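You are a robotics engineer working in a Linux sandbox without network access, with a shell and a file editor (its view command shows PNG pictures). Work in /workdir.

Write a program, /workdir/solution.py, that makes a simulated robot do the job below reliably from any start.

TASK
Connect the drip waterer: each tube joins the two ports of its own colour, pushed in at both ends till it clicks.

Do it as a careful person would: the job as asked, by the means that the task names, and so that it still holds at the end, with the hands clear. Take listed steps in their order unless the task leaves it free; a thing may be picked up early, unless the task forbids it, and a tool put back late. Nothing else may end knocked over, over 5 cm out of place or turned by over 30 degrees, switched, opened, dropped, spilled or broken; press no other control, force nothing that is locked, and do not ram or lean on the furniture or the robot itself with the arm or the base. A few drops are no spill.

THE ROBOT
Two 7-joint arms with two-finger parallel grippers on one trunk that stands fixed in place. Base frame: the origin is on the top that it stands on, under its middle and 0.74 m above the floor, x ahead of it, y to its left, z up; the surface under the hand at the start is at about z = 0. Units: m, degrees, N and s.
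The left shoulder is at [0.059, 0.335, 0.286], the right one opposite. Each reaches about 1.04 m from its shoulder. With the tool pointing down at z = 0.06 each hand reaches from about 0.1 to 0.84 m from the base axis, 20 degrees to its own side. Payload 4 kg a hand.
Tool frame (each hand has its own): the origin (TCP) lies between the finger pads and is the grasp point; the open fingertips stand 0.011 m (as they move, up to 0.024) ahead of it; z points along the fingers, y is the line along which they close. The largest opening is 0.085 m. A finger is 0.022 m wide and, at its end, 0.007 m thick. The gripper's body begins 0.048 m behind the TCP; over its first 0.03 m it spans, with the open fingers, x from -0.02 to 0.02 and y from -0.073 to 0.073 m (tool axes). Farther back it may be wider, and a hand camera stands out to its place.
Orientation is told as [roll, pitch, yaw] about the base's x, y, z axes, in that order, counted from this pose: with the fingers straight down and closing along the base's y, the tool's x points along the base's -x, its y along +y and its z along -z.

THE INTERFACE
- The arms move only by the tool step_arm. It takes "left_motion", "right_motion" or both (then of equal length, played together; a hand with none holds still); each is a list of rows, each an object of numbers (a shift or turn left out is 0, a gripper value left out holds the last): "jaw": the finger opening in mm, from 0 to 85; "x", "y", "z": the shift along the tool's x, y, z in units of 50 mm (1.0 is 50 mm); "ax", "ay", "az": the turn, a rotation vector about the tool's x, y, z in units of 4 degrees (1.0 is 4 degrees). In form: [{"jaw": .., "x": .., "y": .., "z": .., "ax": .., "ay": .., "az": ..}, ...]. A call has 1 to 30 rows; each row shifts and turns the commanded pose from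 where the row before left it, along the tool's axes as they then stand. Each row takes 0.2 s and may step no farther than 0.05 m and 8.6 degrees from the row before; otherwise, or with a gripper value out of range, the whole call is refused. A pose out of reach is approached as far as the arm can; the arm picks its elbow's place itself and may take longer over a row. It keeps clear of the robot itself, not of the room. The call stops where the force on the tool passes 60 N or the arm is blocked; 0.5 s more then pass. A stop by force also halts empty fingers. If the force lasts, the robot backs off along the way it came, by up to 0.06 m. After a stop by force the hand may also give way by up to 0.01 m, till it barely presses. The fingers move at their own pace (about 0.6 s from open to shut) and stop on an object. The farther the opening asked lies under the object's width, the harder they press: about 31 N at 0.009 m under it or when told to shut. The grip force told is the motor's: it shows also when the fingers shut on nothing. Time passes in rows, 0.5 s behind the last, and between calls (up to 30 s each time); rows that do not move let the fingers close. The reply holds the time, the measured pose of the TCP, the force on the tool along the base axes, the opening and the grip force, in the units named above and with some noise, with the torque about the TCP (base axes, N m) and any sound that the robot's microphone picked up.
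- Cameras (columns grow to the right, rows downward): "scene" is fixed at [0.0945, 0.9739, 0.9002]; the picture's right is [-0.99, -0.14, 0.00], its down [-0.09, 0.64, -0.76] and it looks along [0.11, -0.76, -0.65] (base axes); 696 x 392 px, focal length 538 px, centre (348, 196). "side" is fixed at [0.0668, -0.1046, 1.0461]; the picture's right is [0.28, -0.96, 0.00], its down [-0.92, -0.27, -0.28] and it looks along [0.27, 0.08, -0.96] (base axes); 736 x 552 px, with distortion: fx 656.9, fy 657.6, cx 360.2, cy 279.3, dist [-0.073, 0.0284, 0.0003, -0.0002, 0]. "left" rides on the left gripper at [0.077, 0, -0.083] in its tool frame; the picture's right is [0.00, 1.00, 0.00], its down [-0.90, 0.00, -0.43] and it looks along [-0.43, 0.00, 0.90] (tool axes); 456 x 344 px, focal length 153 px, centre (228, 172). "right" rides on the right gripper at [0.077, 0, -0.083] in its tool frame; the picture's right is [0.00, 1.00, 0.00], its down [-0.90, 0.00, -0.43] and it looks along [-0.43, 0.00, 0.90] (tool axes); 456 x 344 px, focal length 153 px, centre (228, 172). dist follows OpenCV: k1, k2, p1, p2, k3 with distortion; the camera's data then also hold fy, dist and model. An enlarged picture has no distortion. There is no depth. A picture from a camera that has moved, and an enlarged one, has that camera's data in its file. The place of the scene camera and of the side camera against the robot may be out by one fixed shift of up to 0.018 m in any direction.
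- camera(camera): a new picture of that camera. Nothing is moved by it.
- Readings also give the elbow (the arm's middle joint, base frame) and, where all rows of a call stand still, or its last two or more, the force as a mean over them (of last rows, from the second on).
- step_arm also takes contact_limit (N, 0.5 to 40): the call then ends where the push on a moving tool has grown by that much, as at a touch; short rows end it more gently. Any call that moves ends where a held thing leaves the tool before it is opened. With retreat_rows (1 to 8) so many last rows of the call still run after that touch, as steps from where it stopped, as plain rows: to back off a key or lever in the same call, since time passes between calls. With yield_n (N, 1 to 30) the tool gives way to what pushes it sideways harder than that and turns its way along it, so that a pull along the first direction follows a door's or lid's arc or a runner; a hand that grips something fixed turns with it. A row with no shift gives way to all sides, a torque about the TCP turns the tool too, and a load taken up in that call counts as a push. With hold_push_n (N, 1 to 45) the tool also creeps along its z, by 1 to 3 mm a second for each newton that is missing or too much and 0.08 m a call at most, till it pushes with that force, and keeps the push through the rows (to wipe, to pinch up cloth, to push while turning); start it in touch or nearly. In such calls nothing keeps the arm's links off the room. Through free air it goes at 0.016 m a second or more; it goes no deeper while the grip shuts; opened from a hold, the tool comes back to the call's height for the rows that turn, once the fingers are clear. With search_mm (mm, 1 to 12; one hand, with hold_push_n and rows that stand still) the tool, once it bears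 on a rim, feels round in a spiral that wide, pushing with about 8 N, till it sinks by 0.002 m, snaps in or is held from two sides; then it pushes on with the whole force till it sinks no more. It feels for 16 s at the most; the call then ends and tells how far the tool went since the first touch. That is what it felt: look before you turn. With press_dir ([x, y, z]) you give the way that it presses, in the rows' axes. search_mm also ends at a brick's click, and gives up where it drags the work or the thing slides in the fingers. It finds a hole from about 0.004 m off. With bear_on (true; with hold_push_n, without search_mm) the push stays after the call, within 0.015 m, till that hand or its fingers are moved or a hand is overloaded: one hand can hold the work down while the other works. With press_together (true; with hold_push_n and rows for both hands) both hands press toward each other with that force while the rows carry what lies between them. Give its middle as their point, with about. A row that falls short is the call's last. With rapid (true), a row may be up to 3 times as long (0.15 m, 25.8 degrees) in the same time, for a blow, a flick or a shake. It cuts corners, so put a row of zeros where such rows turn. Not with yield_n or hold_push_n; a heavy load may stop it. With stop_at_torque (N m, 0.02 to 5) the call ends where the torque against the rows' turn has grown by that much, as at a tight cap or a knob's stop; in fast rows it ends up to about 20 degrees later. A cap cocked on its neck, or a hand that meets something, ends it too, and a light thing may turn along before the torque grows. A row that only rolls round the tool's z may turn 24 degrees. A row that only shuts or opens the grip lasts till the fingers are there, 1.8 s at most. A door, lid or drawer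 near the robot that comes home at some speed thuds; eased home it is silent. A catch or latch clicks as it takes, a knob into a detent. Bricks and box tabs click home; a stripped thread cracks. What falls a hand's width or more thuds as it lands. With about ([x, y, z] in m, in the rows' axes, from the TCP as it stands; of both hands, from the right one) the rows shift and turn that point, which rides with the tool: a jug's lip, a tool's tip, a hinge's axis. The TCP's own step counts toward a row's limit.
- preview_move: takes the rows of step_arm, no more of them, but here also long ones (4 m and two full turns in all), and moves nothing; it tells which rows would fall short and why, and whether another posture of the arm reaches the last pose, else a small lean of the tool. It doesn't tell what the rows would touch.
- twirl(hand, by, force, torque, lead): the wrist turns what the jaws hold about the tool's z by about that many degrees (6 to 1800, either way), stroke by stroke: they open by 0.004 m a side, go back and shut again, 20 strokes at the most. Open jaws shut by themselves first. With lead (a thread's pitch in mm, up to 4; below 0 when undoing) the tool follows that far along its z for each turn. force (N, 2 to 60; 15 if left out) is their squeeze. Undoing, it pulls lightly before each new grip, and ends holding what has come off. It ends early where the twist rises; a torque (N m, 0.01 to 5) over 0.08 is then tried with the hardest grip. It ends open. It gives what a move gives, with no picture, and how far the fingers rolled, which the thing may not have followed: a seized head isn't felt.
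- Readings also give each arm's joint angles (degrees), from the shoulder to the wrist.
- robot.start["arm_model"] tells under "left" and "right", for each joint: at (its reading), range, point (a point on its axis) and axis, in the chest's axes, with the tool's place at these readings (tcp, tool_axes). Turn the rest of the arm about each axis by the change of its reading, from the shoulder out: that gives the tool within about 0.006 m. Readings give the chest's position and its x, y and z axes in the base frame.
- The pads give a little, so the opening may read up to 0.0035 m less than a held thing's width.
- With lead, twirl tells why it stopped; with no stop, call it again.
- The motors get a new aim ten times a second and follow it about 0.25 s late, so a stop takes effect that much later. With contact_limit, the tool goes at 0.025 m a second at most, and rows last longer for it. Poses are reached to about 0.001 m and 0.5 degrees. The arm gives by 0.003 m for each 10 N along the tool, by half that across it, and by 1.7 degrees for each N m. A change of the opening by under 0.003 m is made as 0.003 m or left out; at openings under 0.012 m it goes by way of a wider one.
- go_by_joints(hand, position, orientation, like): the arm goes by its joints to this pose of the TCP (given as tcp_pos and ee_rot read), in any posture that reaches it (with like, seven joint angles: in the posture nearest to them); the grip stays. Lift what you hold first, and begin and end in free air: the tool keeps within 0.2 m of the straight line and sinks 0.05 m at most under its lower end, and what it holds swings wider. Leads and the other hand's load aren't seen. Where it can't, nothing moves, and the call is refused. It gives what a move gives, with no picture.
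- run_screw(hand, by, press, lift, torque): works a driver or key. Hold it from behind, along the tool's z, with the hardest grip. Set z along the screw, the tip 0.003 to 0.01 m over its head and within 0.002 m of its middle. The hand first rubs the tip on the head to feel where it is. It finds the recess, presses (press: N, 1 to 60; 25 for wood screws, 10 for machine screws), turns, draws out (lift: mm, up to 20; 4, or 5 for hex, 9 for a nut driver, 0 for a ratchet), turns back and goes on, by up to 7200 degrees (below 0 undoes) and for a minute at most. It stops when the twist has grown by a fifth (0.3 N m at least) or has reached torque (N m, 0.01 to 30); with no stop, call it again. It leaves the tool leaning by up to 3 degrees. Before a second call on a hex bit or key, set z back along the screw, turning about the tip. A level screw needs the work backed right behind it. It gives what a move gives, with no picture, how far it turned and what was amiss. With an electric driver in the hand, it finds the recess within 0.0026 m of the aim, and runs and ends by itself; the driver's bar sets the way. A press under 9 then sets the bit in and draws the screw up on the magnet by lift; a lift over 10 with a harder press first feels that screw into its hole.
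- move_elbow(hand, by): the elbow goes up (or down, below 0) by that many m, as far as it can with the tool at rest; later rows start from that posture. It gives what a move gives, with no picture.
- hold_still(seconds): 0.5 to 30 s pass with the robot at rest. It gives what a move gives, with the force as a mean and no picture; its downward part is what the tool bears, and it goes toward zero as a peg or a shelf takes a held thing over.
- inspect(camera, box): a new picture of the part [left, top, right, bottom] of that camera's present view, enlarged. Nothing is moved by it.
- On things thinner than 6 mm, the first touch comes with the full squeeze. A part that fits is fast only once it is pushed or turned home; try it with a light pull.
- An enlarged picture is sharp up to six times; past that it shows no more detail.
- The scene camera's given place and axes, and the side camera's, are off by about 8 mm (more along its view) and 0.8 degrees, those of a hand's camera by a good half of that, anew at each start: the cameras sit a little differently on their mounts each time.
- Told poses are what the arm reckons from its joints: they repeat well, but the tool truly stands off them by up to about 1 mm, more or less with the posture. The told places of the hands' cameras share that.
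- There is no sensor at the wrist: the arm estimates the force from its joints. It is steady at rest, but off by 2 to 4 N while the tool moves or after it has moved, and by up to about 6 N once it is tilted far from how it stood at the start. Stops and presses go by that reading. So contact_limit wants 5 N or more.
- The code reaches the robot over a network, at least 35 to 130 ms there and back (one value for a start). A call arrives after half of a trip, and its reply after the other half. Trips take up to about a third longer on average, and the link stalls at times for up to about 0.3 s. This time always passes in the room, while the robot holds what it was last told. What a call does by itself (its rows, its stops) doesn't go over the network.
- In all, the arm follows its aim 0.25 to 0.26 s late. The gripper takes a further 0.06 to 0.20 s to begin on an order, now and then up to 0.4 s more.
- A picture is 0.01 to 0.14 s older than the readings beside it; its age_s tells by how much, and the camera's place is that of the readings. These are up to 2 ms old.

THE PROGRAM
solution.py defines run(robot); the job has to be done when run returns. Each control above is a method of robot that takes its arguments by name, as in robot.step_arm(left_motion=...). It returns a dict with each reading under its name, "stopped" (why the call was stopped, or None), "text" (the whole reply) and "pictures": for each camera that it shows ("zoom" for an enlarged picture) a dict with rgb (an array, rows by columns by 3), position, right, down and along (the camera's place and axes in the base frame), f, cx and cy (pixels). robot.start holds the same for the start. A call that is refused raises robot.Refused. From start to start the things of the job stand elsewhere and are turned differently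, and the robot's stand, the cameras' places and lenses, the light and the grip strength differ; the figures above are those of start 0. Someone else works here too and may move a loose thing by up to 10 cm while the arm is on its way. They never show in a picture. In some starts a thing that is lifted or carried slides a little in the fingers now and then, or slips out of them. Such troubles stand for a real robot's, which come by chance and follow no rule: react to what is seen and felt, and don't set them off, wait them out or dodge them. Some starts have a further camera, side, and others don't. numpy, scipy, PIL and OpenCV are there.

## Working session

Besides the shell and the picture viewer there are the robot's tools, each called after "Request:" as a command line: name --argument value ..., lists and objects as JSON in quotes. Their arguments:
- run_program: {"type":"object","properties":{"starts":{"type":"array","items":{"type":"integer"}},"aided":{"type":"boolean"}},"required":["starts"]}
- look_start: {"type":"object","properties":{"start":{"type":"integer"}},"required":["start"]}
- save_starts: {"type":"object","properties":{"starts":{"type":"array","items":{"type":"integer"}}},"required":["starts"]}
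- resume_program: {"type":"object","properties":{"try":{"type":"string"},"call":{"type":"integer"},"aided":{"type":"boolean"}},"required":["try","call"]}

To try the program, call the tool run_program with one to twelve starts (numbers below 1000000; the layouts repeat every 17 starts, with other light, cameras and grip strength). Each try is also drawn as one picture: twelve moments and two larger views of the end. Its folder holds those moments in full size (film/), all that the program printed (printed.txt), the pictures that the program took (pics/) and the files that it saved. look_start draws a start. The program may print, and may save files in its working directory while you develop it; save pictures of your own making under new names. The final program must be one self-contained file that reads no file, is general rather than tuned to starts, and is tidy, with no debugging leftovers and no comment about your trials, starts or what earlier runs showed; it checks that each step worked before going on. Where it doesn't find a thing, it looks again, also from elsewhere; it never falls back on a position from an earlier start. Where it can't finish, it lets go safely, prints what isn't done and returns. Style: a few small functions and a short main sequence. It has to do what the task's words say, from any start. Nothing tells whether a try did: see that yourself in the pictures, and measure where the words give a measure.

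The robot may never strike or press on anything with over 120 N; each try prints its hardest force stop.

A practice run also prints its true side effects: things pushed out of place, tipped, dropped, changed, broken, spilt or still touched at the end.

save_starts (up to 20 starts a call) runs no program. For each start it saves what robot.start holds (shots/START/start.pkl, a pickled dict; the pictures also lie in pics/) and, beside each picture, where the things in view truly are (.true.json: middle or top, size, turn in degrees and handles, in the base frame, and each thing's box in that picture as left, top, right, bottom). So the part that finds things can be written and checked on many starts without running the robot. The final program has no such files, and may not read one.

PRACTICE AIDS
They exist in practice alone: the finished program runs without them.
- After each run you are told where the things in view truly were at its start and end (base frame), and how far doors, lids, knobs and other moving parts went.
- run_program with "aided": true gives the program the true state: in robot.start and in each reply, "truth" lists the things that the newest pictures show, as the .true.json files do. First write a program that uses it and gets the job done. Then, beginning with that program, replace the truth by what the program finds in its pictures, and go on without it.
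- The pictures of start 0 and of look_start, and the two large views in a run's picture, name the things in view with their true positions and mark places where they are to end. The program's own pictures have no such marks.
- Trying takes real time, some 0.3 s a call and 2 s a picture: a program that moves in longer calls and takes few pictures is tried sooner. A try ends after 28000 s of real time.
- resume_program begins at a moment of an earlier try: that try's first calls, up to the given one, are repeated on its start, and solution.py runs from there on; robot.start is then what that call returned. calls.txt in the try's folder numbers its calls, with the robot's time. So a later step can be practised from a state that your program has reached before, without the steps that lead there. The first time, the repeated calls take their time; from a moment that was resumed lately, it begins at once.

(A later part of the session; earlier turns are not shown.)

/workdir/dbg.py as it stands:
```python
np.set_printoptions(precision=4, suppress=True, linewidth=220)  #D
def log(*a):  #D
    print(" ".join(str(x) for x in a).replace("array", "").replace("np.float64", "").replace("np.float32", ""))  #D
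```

```bash
cd /workdir && cat build.sh && wc -l p1.py p2.py p3.py dbg.py && cat p1.py
```

```text
cat p1.py dbg.py p2.py p3.py > solution.py
  453 p1.py
  161 p2.py
  479 p3.py
    3 dbg.py
 1096 total
"""Connect the drip waterer: push both couplers of every tube into the two ports of its colour.

Lengths are in metres and angles in degrees. A lean is (yaw, tilt, roll) of a hand; a pose is (x, y, yaw).
"""
import itertools
from collections import Counter, namedtuple

import cv2
import numpy as np
from scipy import ndimage
from scipy.optimize import least_squares, minimize
from scipy.spatial.transform import Rotation

UP = np.array([0.0, 0.0, 1.0])
FINGERS_DOWN = np.diag([-1.0, 1.0, -1.0])
# Hue and its spread for each tube, shortest first, so that later tubes lie round the earlier ones.
HUES = {"white": None, "yellow": (48, 11), "blue": (223, 16), "green": (131, 25), "red": (0, 12)}
PORT_HEIGHT, RING_OUTER, RING_INNER = 0.036, 0.0147, 0.0059
COUPLER_RADIUS, COUPLER_HALF, STEM_LENGTH, TUBE_RADIUS = 0.0075, 0.012, 0.011, 0.003
RIM_OFFSET, RIM_WIDTH, SOIL_HEIGHT = 0.076, 0.008, 0.0685

End = namedtuple("End", "colour centre yaw")
# How a coupler sits in the fingers: its middle in the tool's axes, and the tilt of the hand at which it is level.
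Hold = namedtuple("Hold", "offset tilt")


class Setback(Exception):
    """A step did not work; the hand lets go and the job is looked over again."""


# ---------------------------------------------------------------- geometry

def heading(yaw):
    return np.array([np.cos(np.radians(yaw)), np.sin(np.radians(yaw)), 0.0])


def frame(yaw):
    """Rows: ahead, left and up for something that faces along yaw."""
    return np.array([heading(yaw), heading(yaw + 90), UP])


def attitude(yaw, tilt, roll):
    """Tool axes for a hand that faces along yaw, leans back by tilt and rolls about that heading."""
    return Rotation.from_euler("yxz", [-tilt, roll, yaw], degrees=True).as_matrix() @ FINGERS_DOWN


def ramp(x, zero, one):
    return np.clip((x - zero) / (one - zero), 0, 1)


def lattice(*axes):
    return np.stack(np.meshgrid(*axes, indexing="ij"), -1).reshape(-1, len(axes))


def circles(yaw, radii, angles):
    """Points (angles by radii by 3) on upright circles that face along yaw; angle 0 is the top."""
    angles = np.radians(angles)[:, None]
    return (np.cos(angles) * UP - np.sin(angles) * heading(yaw + 90))[:, None] * np.asarray(radii)[:, None]


def barrel(*sections):
    """Corners of an eight-sided body along x, from its (x, half width) sections."""
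    angles = np.radians(np.arange(22.5, 360, 45))
    return np.array([[x, r * 1.082 * np.cos(a), r * 1.082 * np.sin(a)] for x, r in sections for a in angles])


BODY = barrel((-0.012, 0.0065), (-0.011, 0.0075), (0.011, 0.0075), (0.012, 0.0065))
BOOT = barrel((-0.020, 0.0037), (-0.012, 0.0046))
STEM = barrel((0.012, 0.0028), (0.022, 0.0028), (0.023, 0.002))
TAIL = barrel((-0.040, 0.008), (-0.020, 0.0037))


def facet_edges():
    """The edges of a coupler that show from behind, and last three lines across its smooth top, as pairs of points."""
    def rim(x, radius, first=-67.5, last=67.5):
        angles = np.radians(np.arange(first, last + 1, 45))
        return np.c_[np.full(len(angles), x), radius * np.sin(angles), radius * np.cos(angles)]

    rear, front = rim(-0.011, 0.0081), rim(0.011, 0.0081)
    lines = [rear, front, (rear[1], front[1]), (rear[2], front[2]), rim(-0.011, 0.0081, 112.5, 157.5), rim(-0.011, 0.0081, -157.5, -112.5),
             rim(-0.012, 0.007), rim(-0.02, 0.0039, -45, 45), rim(-0.02, 0.0039, 80, 125), rim(-0.02, 0.0039, -125, -80), rim(-0.008, 0.0081)]
    return np.array([pair for line in lines for pair in zip(line, line[1:])])


EDGES = facet_edges()


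class Station:
    """A thing with ports. Its pose is that of the middle of the face that bears them, looking into it."""

    def __init__(self, name, ports, blocks, least_tilt=10, leeway=0.15):
        self.name, self.ports, self.least_tilt, self.leeway = name, ports, least_tilt, leeway
        self.blocks = [((near, -half, 0), (far, half, top)) for near, far, half, top in blocks]
        self.joined, self.failures = set(), Counter()
        self.pose = self.home = None
        self.handled = False

    def open_ports(self):
        return [colour for colour in self.ports if colour not in self.joined]

    def update(self, pose, colours):
        """Take over a newly seen pose if the station has moved; home is where it stood before the robot moved it."""
        moved = np.inf if self.pose is None else max(np.linalg.norm(self.port(c, pose) - self.port(c)) for c in colours)
        if moved > 0.025 and not self.handled:
            self.home = pose
        if moved > 0.005:
            log("  ", self.name, "at", pose, "was", self.pose, "" if self.handled or moved < 0.015 or moved > 1 else "SOMEONE")  #D
            self.pose = pose
        self.handled = False

    def at(self, local, pose=None):
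        """Points given in this station's own axes, as places in the room."""
        x, y, yaw = self.pose if pose is None else pose
        return np.asarray(local) @ frame(yaw) + [x, y, 0]

    def port(self, colour, pose=None):
        return self.at([0, self.ports[colour], PORT_HEIGHT], pose)

    def boxes(self):
        plugs = [((-0.032, self.ports[c] - COUPLER_RADIUS, PORT_HEIGHT - COUPLER_RADIUS),
                  (0, self.ports[c] + COUPLER_RADIUS, PORT_HEIGHT + COUPLER_RADIUS)) for c in self.joined]
        return np.array(self.blocks + plugs)

    def gap(self, points, pose=None):
        """The least distance from these points to the station; below zero where one is inside."""
        x, y, yaw = self.pose if pose is None else pose
        local = ((points - [x, y, 0]) @ frame(yaw).T)[:, None]
        boxes = self.boxes()
        beyond = np.maximum(boxes[:, 0] - local, local - boxes[:, 1])
        return (np.linalg.norm(np.maximum(beyond, 0), axis=-1) + np.minimum(beyond.max(-1), 0)).min()


def make_stations():
    """The kit: where each port sits to the left of its face's middle, and blocks (near, far, half width, top)."""
    planter = [(0, 0.13, 0.08, 0.075), (0.03, 0.13, 0.08, 0.155)]
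    return [Station("pump", {"white": 0.08, "blue": 0.04, "red": 0.0, "green": -0.04, "yellow": -0.08}, [(0, 0.075, 0.104, 0.072)], leeway=0.005),
            Station("canister", {"white": 0.0}, [(0, 0.23, 0.055, 0.128), (0.01, 0.21, 0.025, 0.166)], least_tilt=25),
            Station("left planter", {"red": 0.04, "blue": -0.04}, planter),
            Station("right planter", {"yellow": 0.04, "green": -0.04}, planter)]


# ---------------------------------------------------------------- seeing

def values_at(image, pixels):
    """An image's values between its pixels; zero outside it."""
    flat = np.resize((pixels - 0.5).astype(np.float32), (pixels.size // 2048 + 1, 1024, 2))
    values = cv2.remap(np.asarray(image, np.float32), flat, None, cv2.INTER_LINEAR)
    return values.reshape(-1, *image.shape[2:])[:pixels.size // 2].reshape(pixels.shape[:-1] + image.shape[2:])


class View:
    """A hand camera's picture, with its pose corrected for how the camera sits on its mount."""

    def __init__(self, picture, mount):
        self.picture, self.rgb, self.tints = picture, picture["rgb"], {}
        told = np.column_stack([picture["right"], picture["down"], picture["along"]])
        self.origin = picture["position"] + told @ mount[:3]
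        self.axes = (Rotation.from_matrix(told) * Rotation.from_rotvec(mount[3:])).as_matrix()
        self.f, self.centre = picture["f"], np.array([picture["cx"], picture["cy"]])

    def project(self, points):
        local = (points - self.origin) @ self.axes
        return self.centre + self.f * local[..., :2] / np.maximum(local[..., 2:], 1e-3)

    def onto(self, pixels, point, normal):
        """Where the rays through these pixels meet a plane."""
        flat = (pixels - self.centre) / self.f
        rays = np.concatenate([flat, np.ones_like(flat[..., :1])], -1) @ self.axes.T
        return self.origin + rays * ((point - self.origin) @ normal / (rays @ normal))[..., None]

    def sample(self, image, points):
        """Values of an image of this view at points in the room."""
        return values_at(image, self.project(points))

    def tint(self, colour):
        """How much each pixel looks like this colour, from 0 to 1."""
        if not self.tints:
            smooth = cv2.GaussianBlur(self.rgb.astype(np.float32) / 255, (0, 0), 0.7)
            hue, saturation, value = cv2.split(cv2.cvtColor(smooth, cv2.COLOR_RGB2HSV))
            for name, band in HUES.items():
                if band is None:
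                    self.tints[name] = ramp(saturation, 0.28, 0.18) * ramp(value, 0.25, 0.40)
                else:
                    off = np.abs((hue - band[0] + 180) % 360 - 180)
                    self.tints[name] = ramp(off, band[1] + 3, band[1] - 3) * ramp(saturation, 0.25, 0.42) * ramp(value, 0.06, 0.12)
        return self.tints[colour]

    def blank(self, station):
        """Take a station out of the tints, so that it is not mistaken for anything else."""
        for (low, high), colour in itertools.product(station.boxes(), HUES):
            corners = self.project(station.at(lattice(*zip(low - 0.002, high + 0.002))))
            cv2.fillConvexPoly(self.tint(colour), cv2.convexHull(corners.astype(np.int32)), 0)


def spot_rings(view, colour):
    """The likeliest open ports of this colour in a picture, as (score, centre)."""
    tint = view.tint(colour)
    places = lattice(np.arange(0.3, 0.72, 0.002), np.arange(-0.48, 0.48, 0.002), [PORT_HEIGHT])
    places = places[(view.sample(tint, places[:, None] + [0.01 * UP, -0.01 * UP]) > 0.3).all(1)]
    places = places[view.sample(view.rgb, places).max(1) < 0.8 * view.sample(view.rgb, places + 0.01 * UP).max(1)]
    if len(places) == 0:
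        return []
    scores = np.zeros(len(places))
    for yaw in range(-30, 31, 10):
        points = places[:, None, None] + circles(yaw, [0.002, 0.0085, 0.012, 0.019], np.arange(0, 360, 30))
        rgb, coloured = view.sample(view.rgb, points), view.sample(tint, points)
        paint = np.median(rgb[:, :, 1:3], (1, 2), keepdims=True) + 1
        alike = (coloured * ramp(np.linalg.norm(rgb - paint, axis=-1) / np.linalg.norm(paint, axis=-1), 0.35, 0.15)).mean(1)
        scores = np.maximum(scores, coloured[..., 1:3].mean((1, 2)) * (1 - alike[:, 0]) * (1 - alike[:, 3]))
    found = []
    while scores.max() > 0.55 and len(found) < 4:
        found.append((scores.max(), places[scores.argmax()]))
        scores[np.linalg.norm(places - found[-1][1], axis=1) < 0.02] = 0
    return found


def ring_edges(view, centre, yaw):
    """Pixels on the outer and inner rim of a port's ring, and the radius that each should have."""
    angles = np.arange(0, 360, 7.5)
    paint = np.median(view.sample(view.rgb, centre + circles(yaw, [0.009, 0.011], angles)), (0, 1))
    pixels, radii = [], []
    for radius, span in ((RING_OUTER, 0.0035), (RING_INNER, -0.002)):
        points = centre + circles(yaw, radius + np.linspace(-span, span, 41), angles)
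        change = np.linalg.norm(view.sample(view.rgb, points) - paint, axis=-1)
        slope = ndimage.gaussian_filter1d(change, 2.5, axis=1, order=1)
        k = slope.argmax(1)
        sound = (k > 2) & (k < 38) & (change[:, 0] < 0.3 * np.linalg.norm(paint)) & (slope.max(1) > 0.8)
        pixels.append(view.project(points[np.arange(len(k)), k])[sound])
        radii.append(np.full(sound.sum(), radius))
    return np.concatenate(pixels), np.concatenate(radii)


def ring_misfit(view, edges, centre, yaw):
    """How far, in millimetres, each of these edge pixels lies off its rim."""
    return (np.linalg.norm(view.onto(edges[0], centre, heading(yaw)) - centre, axis=1) - edges[1]) * 1000


def fit_rings(view, station, pose, centres):
    """A station's pose from the rims of its rings, given roughly as {colour: centre}, and the share of rim that fits."""
    for _ in range(4):
        edges = {colour: ring_edges(view, centre, pose[2]) for colour, centre in centres.items()}
        if sum(len(radii) for _, radii in edges.values()) < 20:
            return pose, 0.0
        fit = least_squares(lambda p: np.concatenate([ring_misfit(view, e, station.port(c, p), p[2]) for c, e in edges.items()]),
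                            pose, loss="soft_l1", f_scale=0.3, x_scale=[0.001, 0.001, 1])
        pose, centres = fit.x, {colour: station.port(colour, fit.x) for colour in centres}
    return pose, (np.abs(fit.fun) < 1.0).sum() / (96 * len(centres))


def locate(view, station):
    """The pose of a station from its open ports in a picture, and the colours of the ports seen."""
    rings = [(colour, score, centre) for colour in station.open_ports() for score, centre in spot_rings(view, colour)
             if station.pose is None or np.linalg.norm(centre - station.port(colour)) < station.leeway]
    best = (0.0, None, {})
    for colour, _, centre in rings:
        def fellows(pose):
            return {c: other for c, _, other in rings if np.linalg.norm(other - station.port(c, pose)) < 0.007}

        poses = [np.r_[(centre - station.ports[colour] * heading(yaw + 90))[:2], yaw] for yaw in sorted(range(-44, 45, 2), key=abs)]
        pose = max(poses, key=lambda p: len(fellows(p)))
        centres = fellows(pose)
        if len(centres) >= len(best[2]):
            pose, share = fit_rings(view, station, pose, centres)
            if share > 0.4 and abs(pose[2]) < 60 and share * len(centres) > best[0]:
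                best = (share * len(centres), pose, centres)
    return best[1], list(best[2])


def fit_mount(views, pump, fingers):
    """How a camera sits on its mount, and the pump's pose, from views of its open ports taken from several sides.

    fingers is (view, point between the fingertips, column of that view about which they are mirrored).
    """
    sightings = []
    for k, view in enumerate(views):
        for colour in pump.open_ports():
            for centre in [c for _, c in spot_rings(view, colour) if np.linalg.norm(c - pump.port(colour)) < 0.03][:1]:
                for _ in range(3):
                    edges = ring_edges(view, centre, pump.pose[2])
                    centre = least_squares(lambda c: np.r_[ring_misfit(view, edges, c, pump.pose[2]), c - centre], centre,
                                           loss="soft_l1", f_scale=0.3, x_scale=0.001).x
                if len(edges[1]) > 50:
                    sightings.append((k, colour, edges))
    if len({k for k, _, _ in sightings}) < 4:
        raise Setback("the pump's rings were not seen from enough sides")

    def misfit(x):
        mount, pose, slack = x[:6], x[6:9], x[9:].reshape(-1, 3)
        moved = [View(view.picture, mount) for view in views]
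        rims = np.concatenate([ring_misfit(moved[k], edges, pump.port(c, pose) + slack[k], pose[2]) for k, c, edges in sightings])
        aside = View(fingers[0].picture, mount).project(fingers[1])[0] - fingers[2]
        return np.r_[rims / (1 + (rims / 0.6) ** 2) ** 0.25, aside * 3, mount[:3] * 200, mount[3:] * 100, slack.ravel() * 2000]

    scale = np.r_[[0.001] * 3, [0.005] * 3, 0.001, 0.001, 1, [0.001] * 3 * len(views)]
    x = least_squares(misfit, np.r_[np.zeros(6), pump.pose, np.zeros(3 * len(views))], x_scale=scale, xtol=1e-4, ftol=1e-4).x
    log("   mount", x[:9], len(sightings), np.abs(x[9:]).max())  #D
    return x[:6], x[6:9]


def mirror_column(view, middle):
    """The column of a picture about which the fingers, with this point between them, are mirror images."""
    column, row = np.round(view.project(middle)).astype(int)
    grey = cv2.GaussianBlur(view.rgb[max(row - 20, 0):row + 70].astype(np.float32).mean(2), (0, 0), 1.2)
    slope = np.clip(np.gradient(grey, axis=1), -4, 4)
    columns = np.arange(max(column - 70, 110), min(column + 70, grey.shape[1] - 110))
    scores = [-(slope[:, c + 45:c + 110] * slope[:, c - 110:c - 45][:, ::-1]).sum() for c in columns]
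    return columns[np.argmax(scores)]


def coupler_match(view, colour, centre, yaw):
    """How well a coupler at this place explains the picture: (outline, dark stem), each from 0 to 1."""
    shapes = [view.project(centre + part @ frame(yaw)) - 0.5 for part in (BODY, BOOT, STEM, TAIL)]
    halo = int(0.003 * view.f / max((centre - view.origin) @ view.axes[:, 2], 0.05)) + 1
    low = np.floor(np.vstack(shapes[:3]).min(0)).astype(int) - halo - 1
    high = np.ceil(np.vstack(shapes[:3]).max(0)).astype(int) + halo + 2
    if low.min() < 0 or high[0] > view.rgb.shape[1] or high[1] > view.rgb.shape[0]:
        return 0.0, 0.0
    window = np.s_[low[1]:high[1], low[0]:high[0]]
    tint, grey = view.tint(colour)[window], view.rgb[window].max(2)
    scale = max(1, 160 // max(tint.shape))
    masks = []
    for shape in shapes:
        mask = np.zeros((tint.shape[0] * scale, tint.shape[1] * scale), np.uint8)
        corners = np.round(((shape - low + 0.5) * scale - 0.5) * 16).astype(np.int32)
        cv2.fillConvexPoly(mask, cv2.convexHull(corners), 255, cv2.LINE_AA, 4)
        masks.append(cv2.resize(mask, tint.shape[::-1], interpolation=cv2.INTER_AREA) / np.float32(255))
    solid = np.maximum(masks[0], masks[1])
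    around = np.clip(cv2.dilate(solid, np.ones((2 * halo + 1,) * 2)) - np.maximum(solid, masks[3]), 0, 1)
    stem = np.clip(masks[2] - solid, 0, 1)
    dark = (1 - tint) * ramp(grey / ((grey * solid).sum() / solid.sum() + 1), 0.75, 0.45)
    return (tint * solid).sum() / (solid.sum() + (tint * around).sum()), (dark * stem).sum() / (stem.sum() + 1)


def fit_coupler(view, colour, near):
    """The coupler that lies on the table near a point, and how well it matches."""
    def match(x):
        centre = np.array([x[0], x[1], COUPLER_RADIUS])
        return np.dot(coupler_match(view, colour, centre, x[2]), [0.9, 0.1])

    def polish(yaw):
        start = np.array([near[0], near[1], yaw])
        simplex = np.vstack([start, start + np.diag([0.002, 0.002, 8])])
        x = minimize(lambda x: -match(x), start, method="Nelder-Mead", options={"initial_simplex": simplex, "fatol": 2e-4, "xatol": 9}).x
        return End(colour, np.array([x[0], x[1], COUPLER_RADIUS]), (x[2] + 180) % 360 - 180), match(x)

    def tube_behind(end):
        line = np.linspace(0.022, 0.036, 8)[:, None] * heading(end.yaw)
        return (view.sample(view.tint(colour), end.centre - 0.002 * UP - line) - view.sample(view.tint(colour), end.centre + line)).mean()

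    yaw = max(range(0, 360, 15), key=lambda yaw: match([near[0], near[1], yaw]))
    return max(polish(yaw), polish(yaw + 180), key=lambda fit: fit[1] + 0.2 * tube_behind(fit[0]))


def spot_couplers(view, colour):
    """What may be couplers of this colour on the table in a picture, as (end, match), the surest first."""
    xs, ys = np.arange(0.09, 0.62, 0.001), np.arange(-0.46, 0.46, 0.001)
    places = lattice(xs, ys, [COUPLER_RADIUS]).reshape(len(xs), len(ys), 3)
    depth = ndimage.distance_transform_edt(ndimage.binary_closing(view.sample(view.tint(colour), places) > 0.5))
    labels, _ = ndimage.label(depth > 5.5)
    found = []
    for k, box in enumerate(ndimage.find_objects(labels), 1):
        core = labels[box] == k
        if depth[box][core].max() < 17 and max(core.shape) < 90:
            found.append(fit_coupler(view, colour, np.average(places[box][core], 0, (depth[box][core] - 5.5) ** 3)))
    return sorted(found, key=lambda fit: -fit[1])


def trace(view, colour, point, yaw):
    """Follow a tube back from a point on it, also under other tubes: yields (point, yaw toward where it came from)."""
    tint = cv2.GaussianBlur(view.tint(colour), (0, 0), 1.5)
    for _ in range(60):
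        for spread, reach in (45, np.arange(0.004, 0.025, 0.002)), (25, np.arange(0.025, 0.06, 0.002)):
            yaws = yaw + np.arange(-spread, spread + 1, 5)
            cover = view.sample(tint, point - np.array([heading(a) for a in yaws])[:, None] * reach[:, None]).mean(1)
            if cover.max() > 0.25:
                break
        else:
            return
        yaw = yaws[cover.argmax()]
        point = point - 0.01 * heading(yaw)
        if view.sample(tint, point + np.outer([-0.008, 0, 0.008], heading(yaw))).min() > 0.25:
            yield point, yaw


def centre_on_tube(view, colour, point, yaw):
    """The point on the middle line of a tube that runs along yaw near this point."""
    points = point + lattice([-0.004, 0, 0.004], np.arange(-0.012, 0.0121, 0.0005), [0]) @ frame(yaw)
    tint = view.sample(view.tint(colour), points) > 0.5
    if not 18 < tint.sum() < 60:
        raise Setback("the tube does not lie as it seemed to")
    return points[tint].mean(0)


def other_tubes(view, colour):
    """Where tubes of other colours lie in a picture, without the fringes that blur makes."""
    return cv2.morphologyEx(np.max([view.tint(other) for other in HUES if other != colour], 0), cv2.MORPH_OPEN, np.ones((3, 3)))


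def crowded(view, others, centre, yaw, radius, jaw):
    """Whether another tube lies where the fingers would come down beside this point."""
    reach = np.arange(radius + 0.002, jaw / 2000 + 0.0085, 0.001)
    prints = lattice(np.arange(-0.014, 0.0141, 0.001), np.r_[-reach, reach], [0]) @ frame(yaw)
    return (view.sample(others, centre * [1, 1, 0] + 0.004 * UP + prints) > 0.5).sum() > 20


def edge_match(view, image, centres, axes, gap):
    """How well the edges of a coupler, at each of these places, lie on steps in an image."""
    corners = view.project(centres[:, None, None] + np.einsum("nij,ekj->neki", axes, EDGES))
    along = corners[:, :, 1:] - corners[:, :, :1]
    across = along[..., ::-1] * [gap, -gap] / np.linalg.norm(along, axis=-1, keepdims=True)
    pixels = corners[:, :, :1] + along * np.linspace(0.15, 0.85, 6)[:, None]
    steps = np.tanh(np.linalg.norm(values_at(image, pixels + across) - values_at(image, pixels - across), axis=-1) / 0.2).mean(2)
    return (steps[:, :-3].sum(1) - steps[:, -3:].sum(1)) / (len(EDGES) - 3)


def sight_hold(view, place, tool, hold):
    """How a coupler now sits in the fingers of a tool at this place, and how well that matches; hold is how it last sat."""
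    centre, axes = place + tool @ hold.offset, tool @ attitude(0, hold.tilt, 0).T
    ray = (centre - view.origin) / np.linalg.norm(centre - view.origin)
    shifts = np.array([np.cross(ray, axes[:, 1]), ray, axes[:, 1]]) / 1000
    coarse, fine = (cv2.GaussianBlur(np.log(view.rgb.astype(np.float32) + 20), (0, 0), blur) for blur in (1.5, 1.0))

    def match(x, image, gap):
        turned = axes @ Rotation.from_euler("xy", x[:, 3:], degrees=True).as_matrix()
        return edge_match(view, image, centre + x[:, :3] @ shifts, turned, gap) - 0.002 * x[:, 1] ** 2

    def polish(x):
        options = {"initial_simplex": np.vstack([x, x + np.diag([0.3, 1.5, 0.3, 4, 2])]), "xatol": 0.1, "fatol": 1e-4}
        fit = minimize(lambda x: -match(x[None], fine, 1.5)[0], x, method="Nelder-Mead", options=options)
        return -fit.fun - 0.06 * (max(abs(fit.x[0]) / 2, abs(fit.x[4]) / 4) > 1), fit.x

    seeds = []
    for pitch in np.arange(-24, np.degrees(np.arccos(ray @ axes[:, 0])) - 12, 2):
        grid = lattice(np.arange(-9, 9.1, 0.4), [-3, 0, 3], [-0.8, 0, 0.8], np.arange(-20, 21, 8), [pitch])
        scores = match(grid, coarse, 2.5)
        seeds.append((scores.max() + (pitch == 0), grid[scores.argmax()]))
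    score, x = max((polish(x) for _, x in sorted(seeds, key=lambda seed: -seed[0])[:6]), key=lambda fit: fit[0])
    log("   hold", np.round(x, 1), round(score, 2))  #D
    return Hold(hold.offset + tool.T @ (x[:3] @ shifts), hold.tilt + x[4]), score


def sight_socket(view, colour, port, yaw, roll):
    """Where a port's socket is, seen through the gap between the fingers; None if it is not near that place."""
    shifts = lattice([0], np.arange(-0.007, 0.0071, 0.00025), np.arange(-0.006, 0.0061, 0.00025)) @ frame(yaw)
    around, top = np.arange(0, 360, 15), roll + np.arange(-24, 25, 6)
    pairs = np.vstack([circles(yaw, [RING_INNER - 0.0005, RING_INNER + 0.0005], around), circles(yaw, [0.0028, 0.0037], around),
                       circles(yaw, [RING_OUTER - 0.0005, RING_OUTER + 0.0005], top)])
    rgb = view.sample(view.rgb, port + shifts[:, None, None] + pairs)
    scores = np.tanh(np.linalg.norm(rgb[:, :, 0] - rgb[:, :, 1], axis=-1) / 40).mean(1)
    socket = port + shifts[scores.argmax()]
    painted = view.sample(view.tint(colour), socket + circles(yaw, [0.008, 0.010, 0.012], top)).mean()
    log("   socket", frame(yaw) @ (socket - port) * 1000, round(scores.max(), 2), round(painted, 2))  #D
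    return view.onto(view.project(socket), port, UP) if scores.max() > 0.45 and painted > 0.3 else None
```

```bash
cd /workdir && cat dbg.py p2.py
```

```text
np.set_printoptions(precision=4, suppress=True, linewidth=220)  #D
def log(*a):  #D
    print(" ".join(str(x) for x in a).replace("array", "").replace("np.float64", "").replace("np.float32", ""))  #D


# ---------------------------------------------------------------- moving

# How far out each elbow is at ease, and how far it may go: there is a wall on the right.
ELBOW_ROOM = {"left": (0.40, 0.62), "right": (0.355, 0.39)}


def hand_outline():
    """Points on the outside of a slightly open gripper and of its camera, in tool axes."""
    depth, half_x, half_y = np.array([(-0.2, 0.05, 0.05), (-0.10, 0.045, 0.05), (-0.078, 0.045, 0.067), (-0.075, 0.02, 0.067),
                                      (-0.067, 0.02, 0.067), (-0.027, 0.02, 0.042), (-0.013, 0.013, 0.028),
                                      (0.012, 0.011, 0.025), (0.024, 0.011, 0.018)]).T
    border = [p for p in lattice(np.linspace(-1, 1, 3), np.linspace(-1, 1, 9)) if np.abs(p).max() == 1]
    gripper = [(a * np.interp(z, depth, half_x), b * np.interp(z, depth, half_y), z) for z in np.arange(0.024, -0.2, -0.008) for a, b in border]
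    return np.vstack([gripper, lattice(np.linspace(0.05, 0.11, 5), np.linspace(-0.03, 0.03, 5), [-0.11, -0.065])])


HAND = hand_outline()


def grip_place(point, lean, jaw, floor=0.0):
    """Where the TCP goes for the fingertips to straddle a point and all but touch what lies under it."""
    axes = attitude(*lean)
    tips = lattice([-0.011, 0.011], np.array([-1, 1]) * (jaw / 2000 + 0.007), [0.024]) @ axes.T
    return point + axes[:, 2] * (floor + 0.001 - tips[:, 2].min() - point[2]) / axes[2, 2]


class Arm:
    """One arm with its hand and camera."""

    def __init__(self, robot, name):
        self.robot, self.name, self.side = robot, name, 1 if name == "left" else -1
        self.model = {key: np.array(value) for key, value in robot.start["arm_model"][name].items()}
        self.chest = np.array(robot.start["chest position"])
        self.shoulder = self.chest + self.model["point"][1]
        self.mount, self.calibrated, self.clicks = np.zeros(6), False, 0
        self.read(robot.start)
        self.lean = np.array([robot.start[name + "_ee_rot"][2], 0.0, 0.0])

    def read(self, reply):
        self.place = np.array(reply[self.name + "_tcp_pos"])
        self.axes = Rotation.from_euler("xyz", reply[self.name + "_ee_rot"], degrees=True).as_matrix() @ FINGERS_DOWN
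        self.joints = np.array(reply[self.name + "_joint angles"])
        self.force = np.array(reply[self.name + "_force"])
        self.opening = reply[self.name + "_opening"]
        self.clicks += "snap" in str(reply.get("heard"))
        if (reply.get("stopped") or reply.get("heard")) and "sank and bears" not in str(reply.get("stopped")): log("     >", reply.get("stopped"), reply.get("heard"), self.place, self.force, reply["time"])  #D
        return reply

    def natural(self, yaw):
        """The same heading, counted the way round that this wrist can turn."""
        return self.side * ((self.side * yaw + 45) % 360 - 45)

    def forward(self, joints):
        """The tool's place and axes, and the elbow's place, at these joint angles."""
        model, turn, shift = self.model, np.eye(3), self.chest
        turns = Rotation.from_rotvec(model["axis"] * (joints - model["at"])[:, None], degrees=True).as_matrix()
        for k, (point, own) in enumerate(zip(model["point"], turns)):
            if k == 3:
                elbow = turn @ point + shift
            shift, turn = shift + turn @ (point - own @ point), turn @ own
        return turn @ model["tcp"] + shift, turn @ model["tool_axes"].T, elbow

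    def strain(self, q, elbow):
        """How near a posture comes to each of its bounds: 0 is at ease, 1 is as far as it should go."""
        ease, limit = ELBOW_ROOM[self.name]
        outward = (elbow[1] * self.side - ease) / (limit - ease)
        return np.maximum(0, [(45 - q[5]) / 22, (q[5] - 95) / 16, (abs(q[6]) - 135) / 25, (q[3] - 130) / 11, outward])

    def posture(self, place, lean):
        """Joint angles for a pose, with the elbow in and the wrist well bent, and their strain."""
        axes = attitude(*lean)

        def cost(q):
            p, a, elbow = self.forward(q)
            strain = self.strain(q, elbow)
            return np.r_[(p - place) * 1000, (a - axes).ravel() * 80, strain * 0.3, max(strain[-1] - 1, 0) * 100, (q[2] + 15) * 0.003]

        low, high = (self.model["range"] + [3, -3]).T
        low[2], high[2], low[5] = -70, 20, 15
        wrist = place - 0.31 * axes[:, 2] - self.shoulder
        bearing = np.degrees(np.arctan2(wrist[1], wrist[0]))
        seed = np.clip([-self.side * bearing - 13, 30, -15, 100, 20, 60, 177 - self.side * (lean[0] - bearing)], low + 1, high - 1)
        fit = least_squares(cost, seed, bounds=(low, high), x_scale=10.0, xtol=1e-4, ftol=1e-4, max_nfev=80)
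        return fit.x, np.abs(fit.fun[:12]).max() + self.strain(fit.x, self.forward(fit.x)[2]).max()

    def fly(self, place, lean, stride=0.13):
        """Go through free air along a straight line, in short hops between chosen postures."""
        start, goal = np.r_[self.place, self.lean], np.r_[place, lean]
        count = int(max(np.linalg.norm((goal - start)[:3]) / stride, np.abs(goal - start)[3:].max() / 50)) + 1
        for aim in np.linspace(start, goal, count + 1)[1:]:
            joints, strain = self.posture(aim[:3], aim[3:])
            reached, axes, _ = self.forward(joints)
            angles = Rotation.from_matrix(axes @ FINGERS_DOWN).as_euler("xyz", degrees=True)
            if strain > 1.2: log("     fly", self.name, aim, "strain %.2f" % strain, joints.round())  #D
            try:
                reply = self.robot.go_by_joints(hand=self.name, position=reached.tolist(), orientation=angles.tolist(), like=joints.tolist())
            except self.robot.Refused as refusal:
                raise Setback(f"the {self.name} arm found no way: {refusal}")
            self.lean = aim[3:]
            if self.read(reply)["stopped"]:
                raise Setback(f"the {self.name} arm was stopped: {reply['stopped']}")

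    def glide(self, place, lean=None, pace=0.02, **options):
        """Move the tool in a straight line, by at most pace a row, turning it to a lean if one is given."""
        turn = np.zeros(3)
        if lean is not None:
            self.lean, turn = np.array(lean, float), Rotation.from_matrix(self.axes.T @ attitude(*lean)).as_rotvec()
        shift, rows = place - self.place, []
        count = min(30, int(max(np.linalg.norm(shift) / pace, np.degrees(np.linalg.norm(turn)) / 6)) + 1)
        for k in range(count):
            axes = self.axes @ Rotation.from_rotvec(turn * k / count).as_matrix()
            rows.append(dict(zip(("x", "y", "z", "ax", "ay", "az"), (np.r_[axes.T @ shift / 0.05, np.degrees(turn) / 4] / count).tolist())))
        return self.step(rows, **options)

    def step(self, rows, **options):
        return self.read(self.robot.step_arm(**{self.name + "_motion": rows}, **options))

    def jaw(self, millimetres):
        self.step([{"jaw": millimetres}, {}])

    def grip(self, place, lean, jaw, width):
        """Come down along the fingers to a place and shut them there on something of this width."""
        self.jaw(jaw)
        self.glide(place - 0.02 * attitude(*lean)[:, 2], lean)
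        self.rest(0.5)
        self.glide(place, lean, pace=0.004, contact_limit=8)
        self.rest(0.5)
        miss = self.place - place  #D
        if np.linalg.norm(self.place - place) > 0.0035:
            log("   down", miss * 1000, self.force)  #D
            raise Setback("the fingers met something on their way down")
        self.jaw(0)
        log("   grip", self.opening, np.round(miss * 1000, 1), self.force)  #D
        if not width - 0.0035 < self.opening < width + 0.0022:
            raise Setback(f"the fingers shut to {self.opening * 1000:.1f} mm")

    def park(self):
        self.fly([0.52, 0.36 * self.side, 0.57], [35 * self.side, 25, 0], 0.2)

    def rest(self, seconds=0.6):
        self.read(self.robot.hold_still(seconds=seconds))

    def look(self, point, zoom):
        """An enlarged view about a point in the room."""
        local = self.axes.T @ (point - self.place) - [0.077, 0, -0.083]
        depth, half = max(local @ [-0.43, 0, 0.903], 0.01), np.array([228, 172]) / zoom
        middle = np.clip([228, 172] + 153 * np.array([local[1], local @ [-0.903, 0, -0.43]]) / depth, half, [456, 344] - half)
        box = [int(round(v)) for v in (*(middle - half), *(middle + half))]
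        return View(self.robot.inspect(camera=self.name, box=box)["pictures"]["zoom"], self.mount)

    def panorama(self):
        """One sharp view of all that lies in front of the fingers, pieced together from enlarged pictures."""
        whole, f, centre = np.zeros((688, 1368, 3), np.uint8), 459.0, np.array([684.0, 516.0])
        for top, left in itertools.product((0, 114), (0, 152, 304)):
            tile = self.robot.inspect(camera=self.name, box=[left, top, left + 152, top + 115])["pictures"]["zoom"]
            scale = f / tile["f"]
            shift = centre - 0.5 - scale * (np.array([tile["cx"], tile["cy"]]) - 0.5)
            cv2.warpAffine(tile["rgb"], np.c_[np.eye(2) * scale, shift], whole.shape[1::-1], whole, borderMode=cv2.BORDER_TRANSPARENT)
        return View({**tile, "rgb": whole, "f": f, "cx": centre[0], "cy": centre[1]}, self.mount)
```

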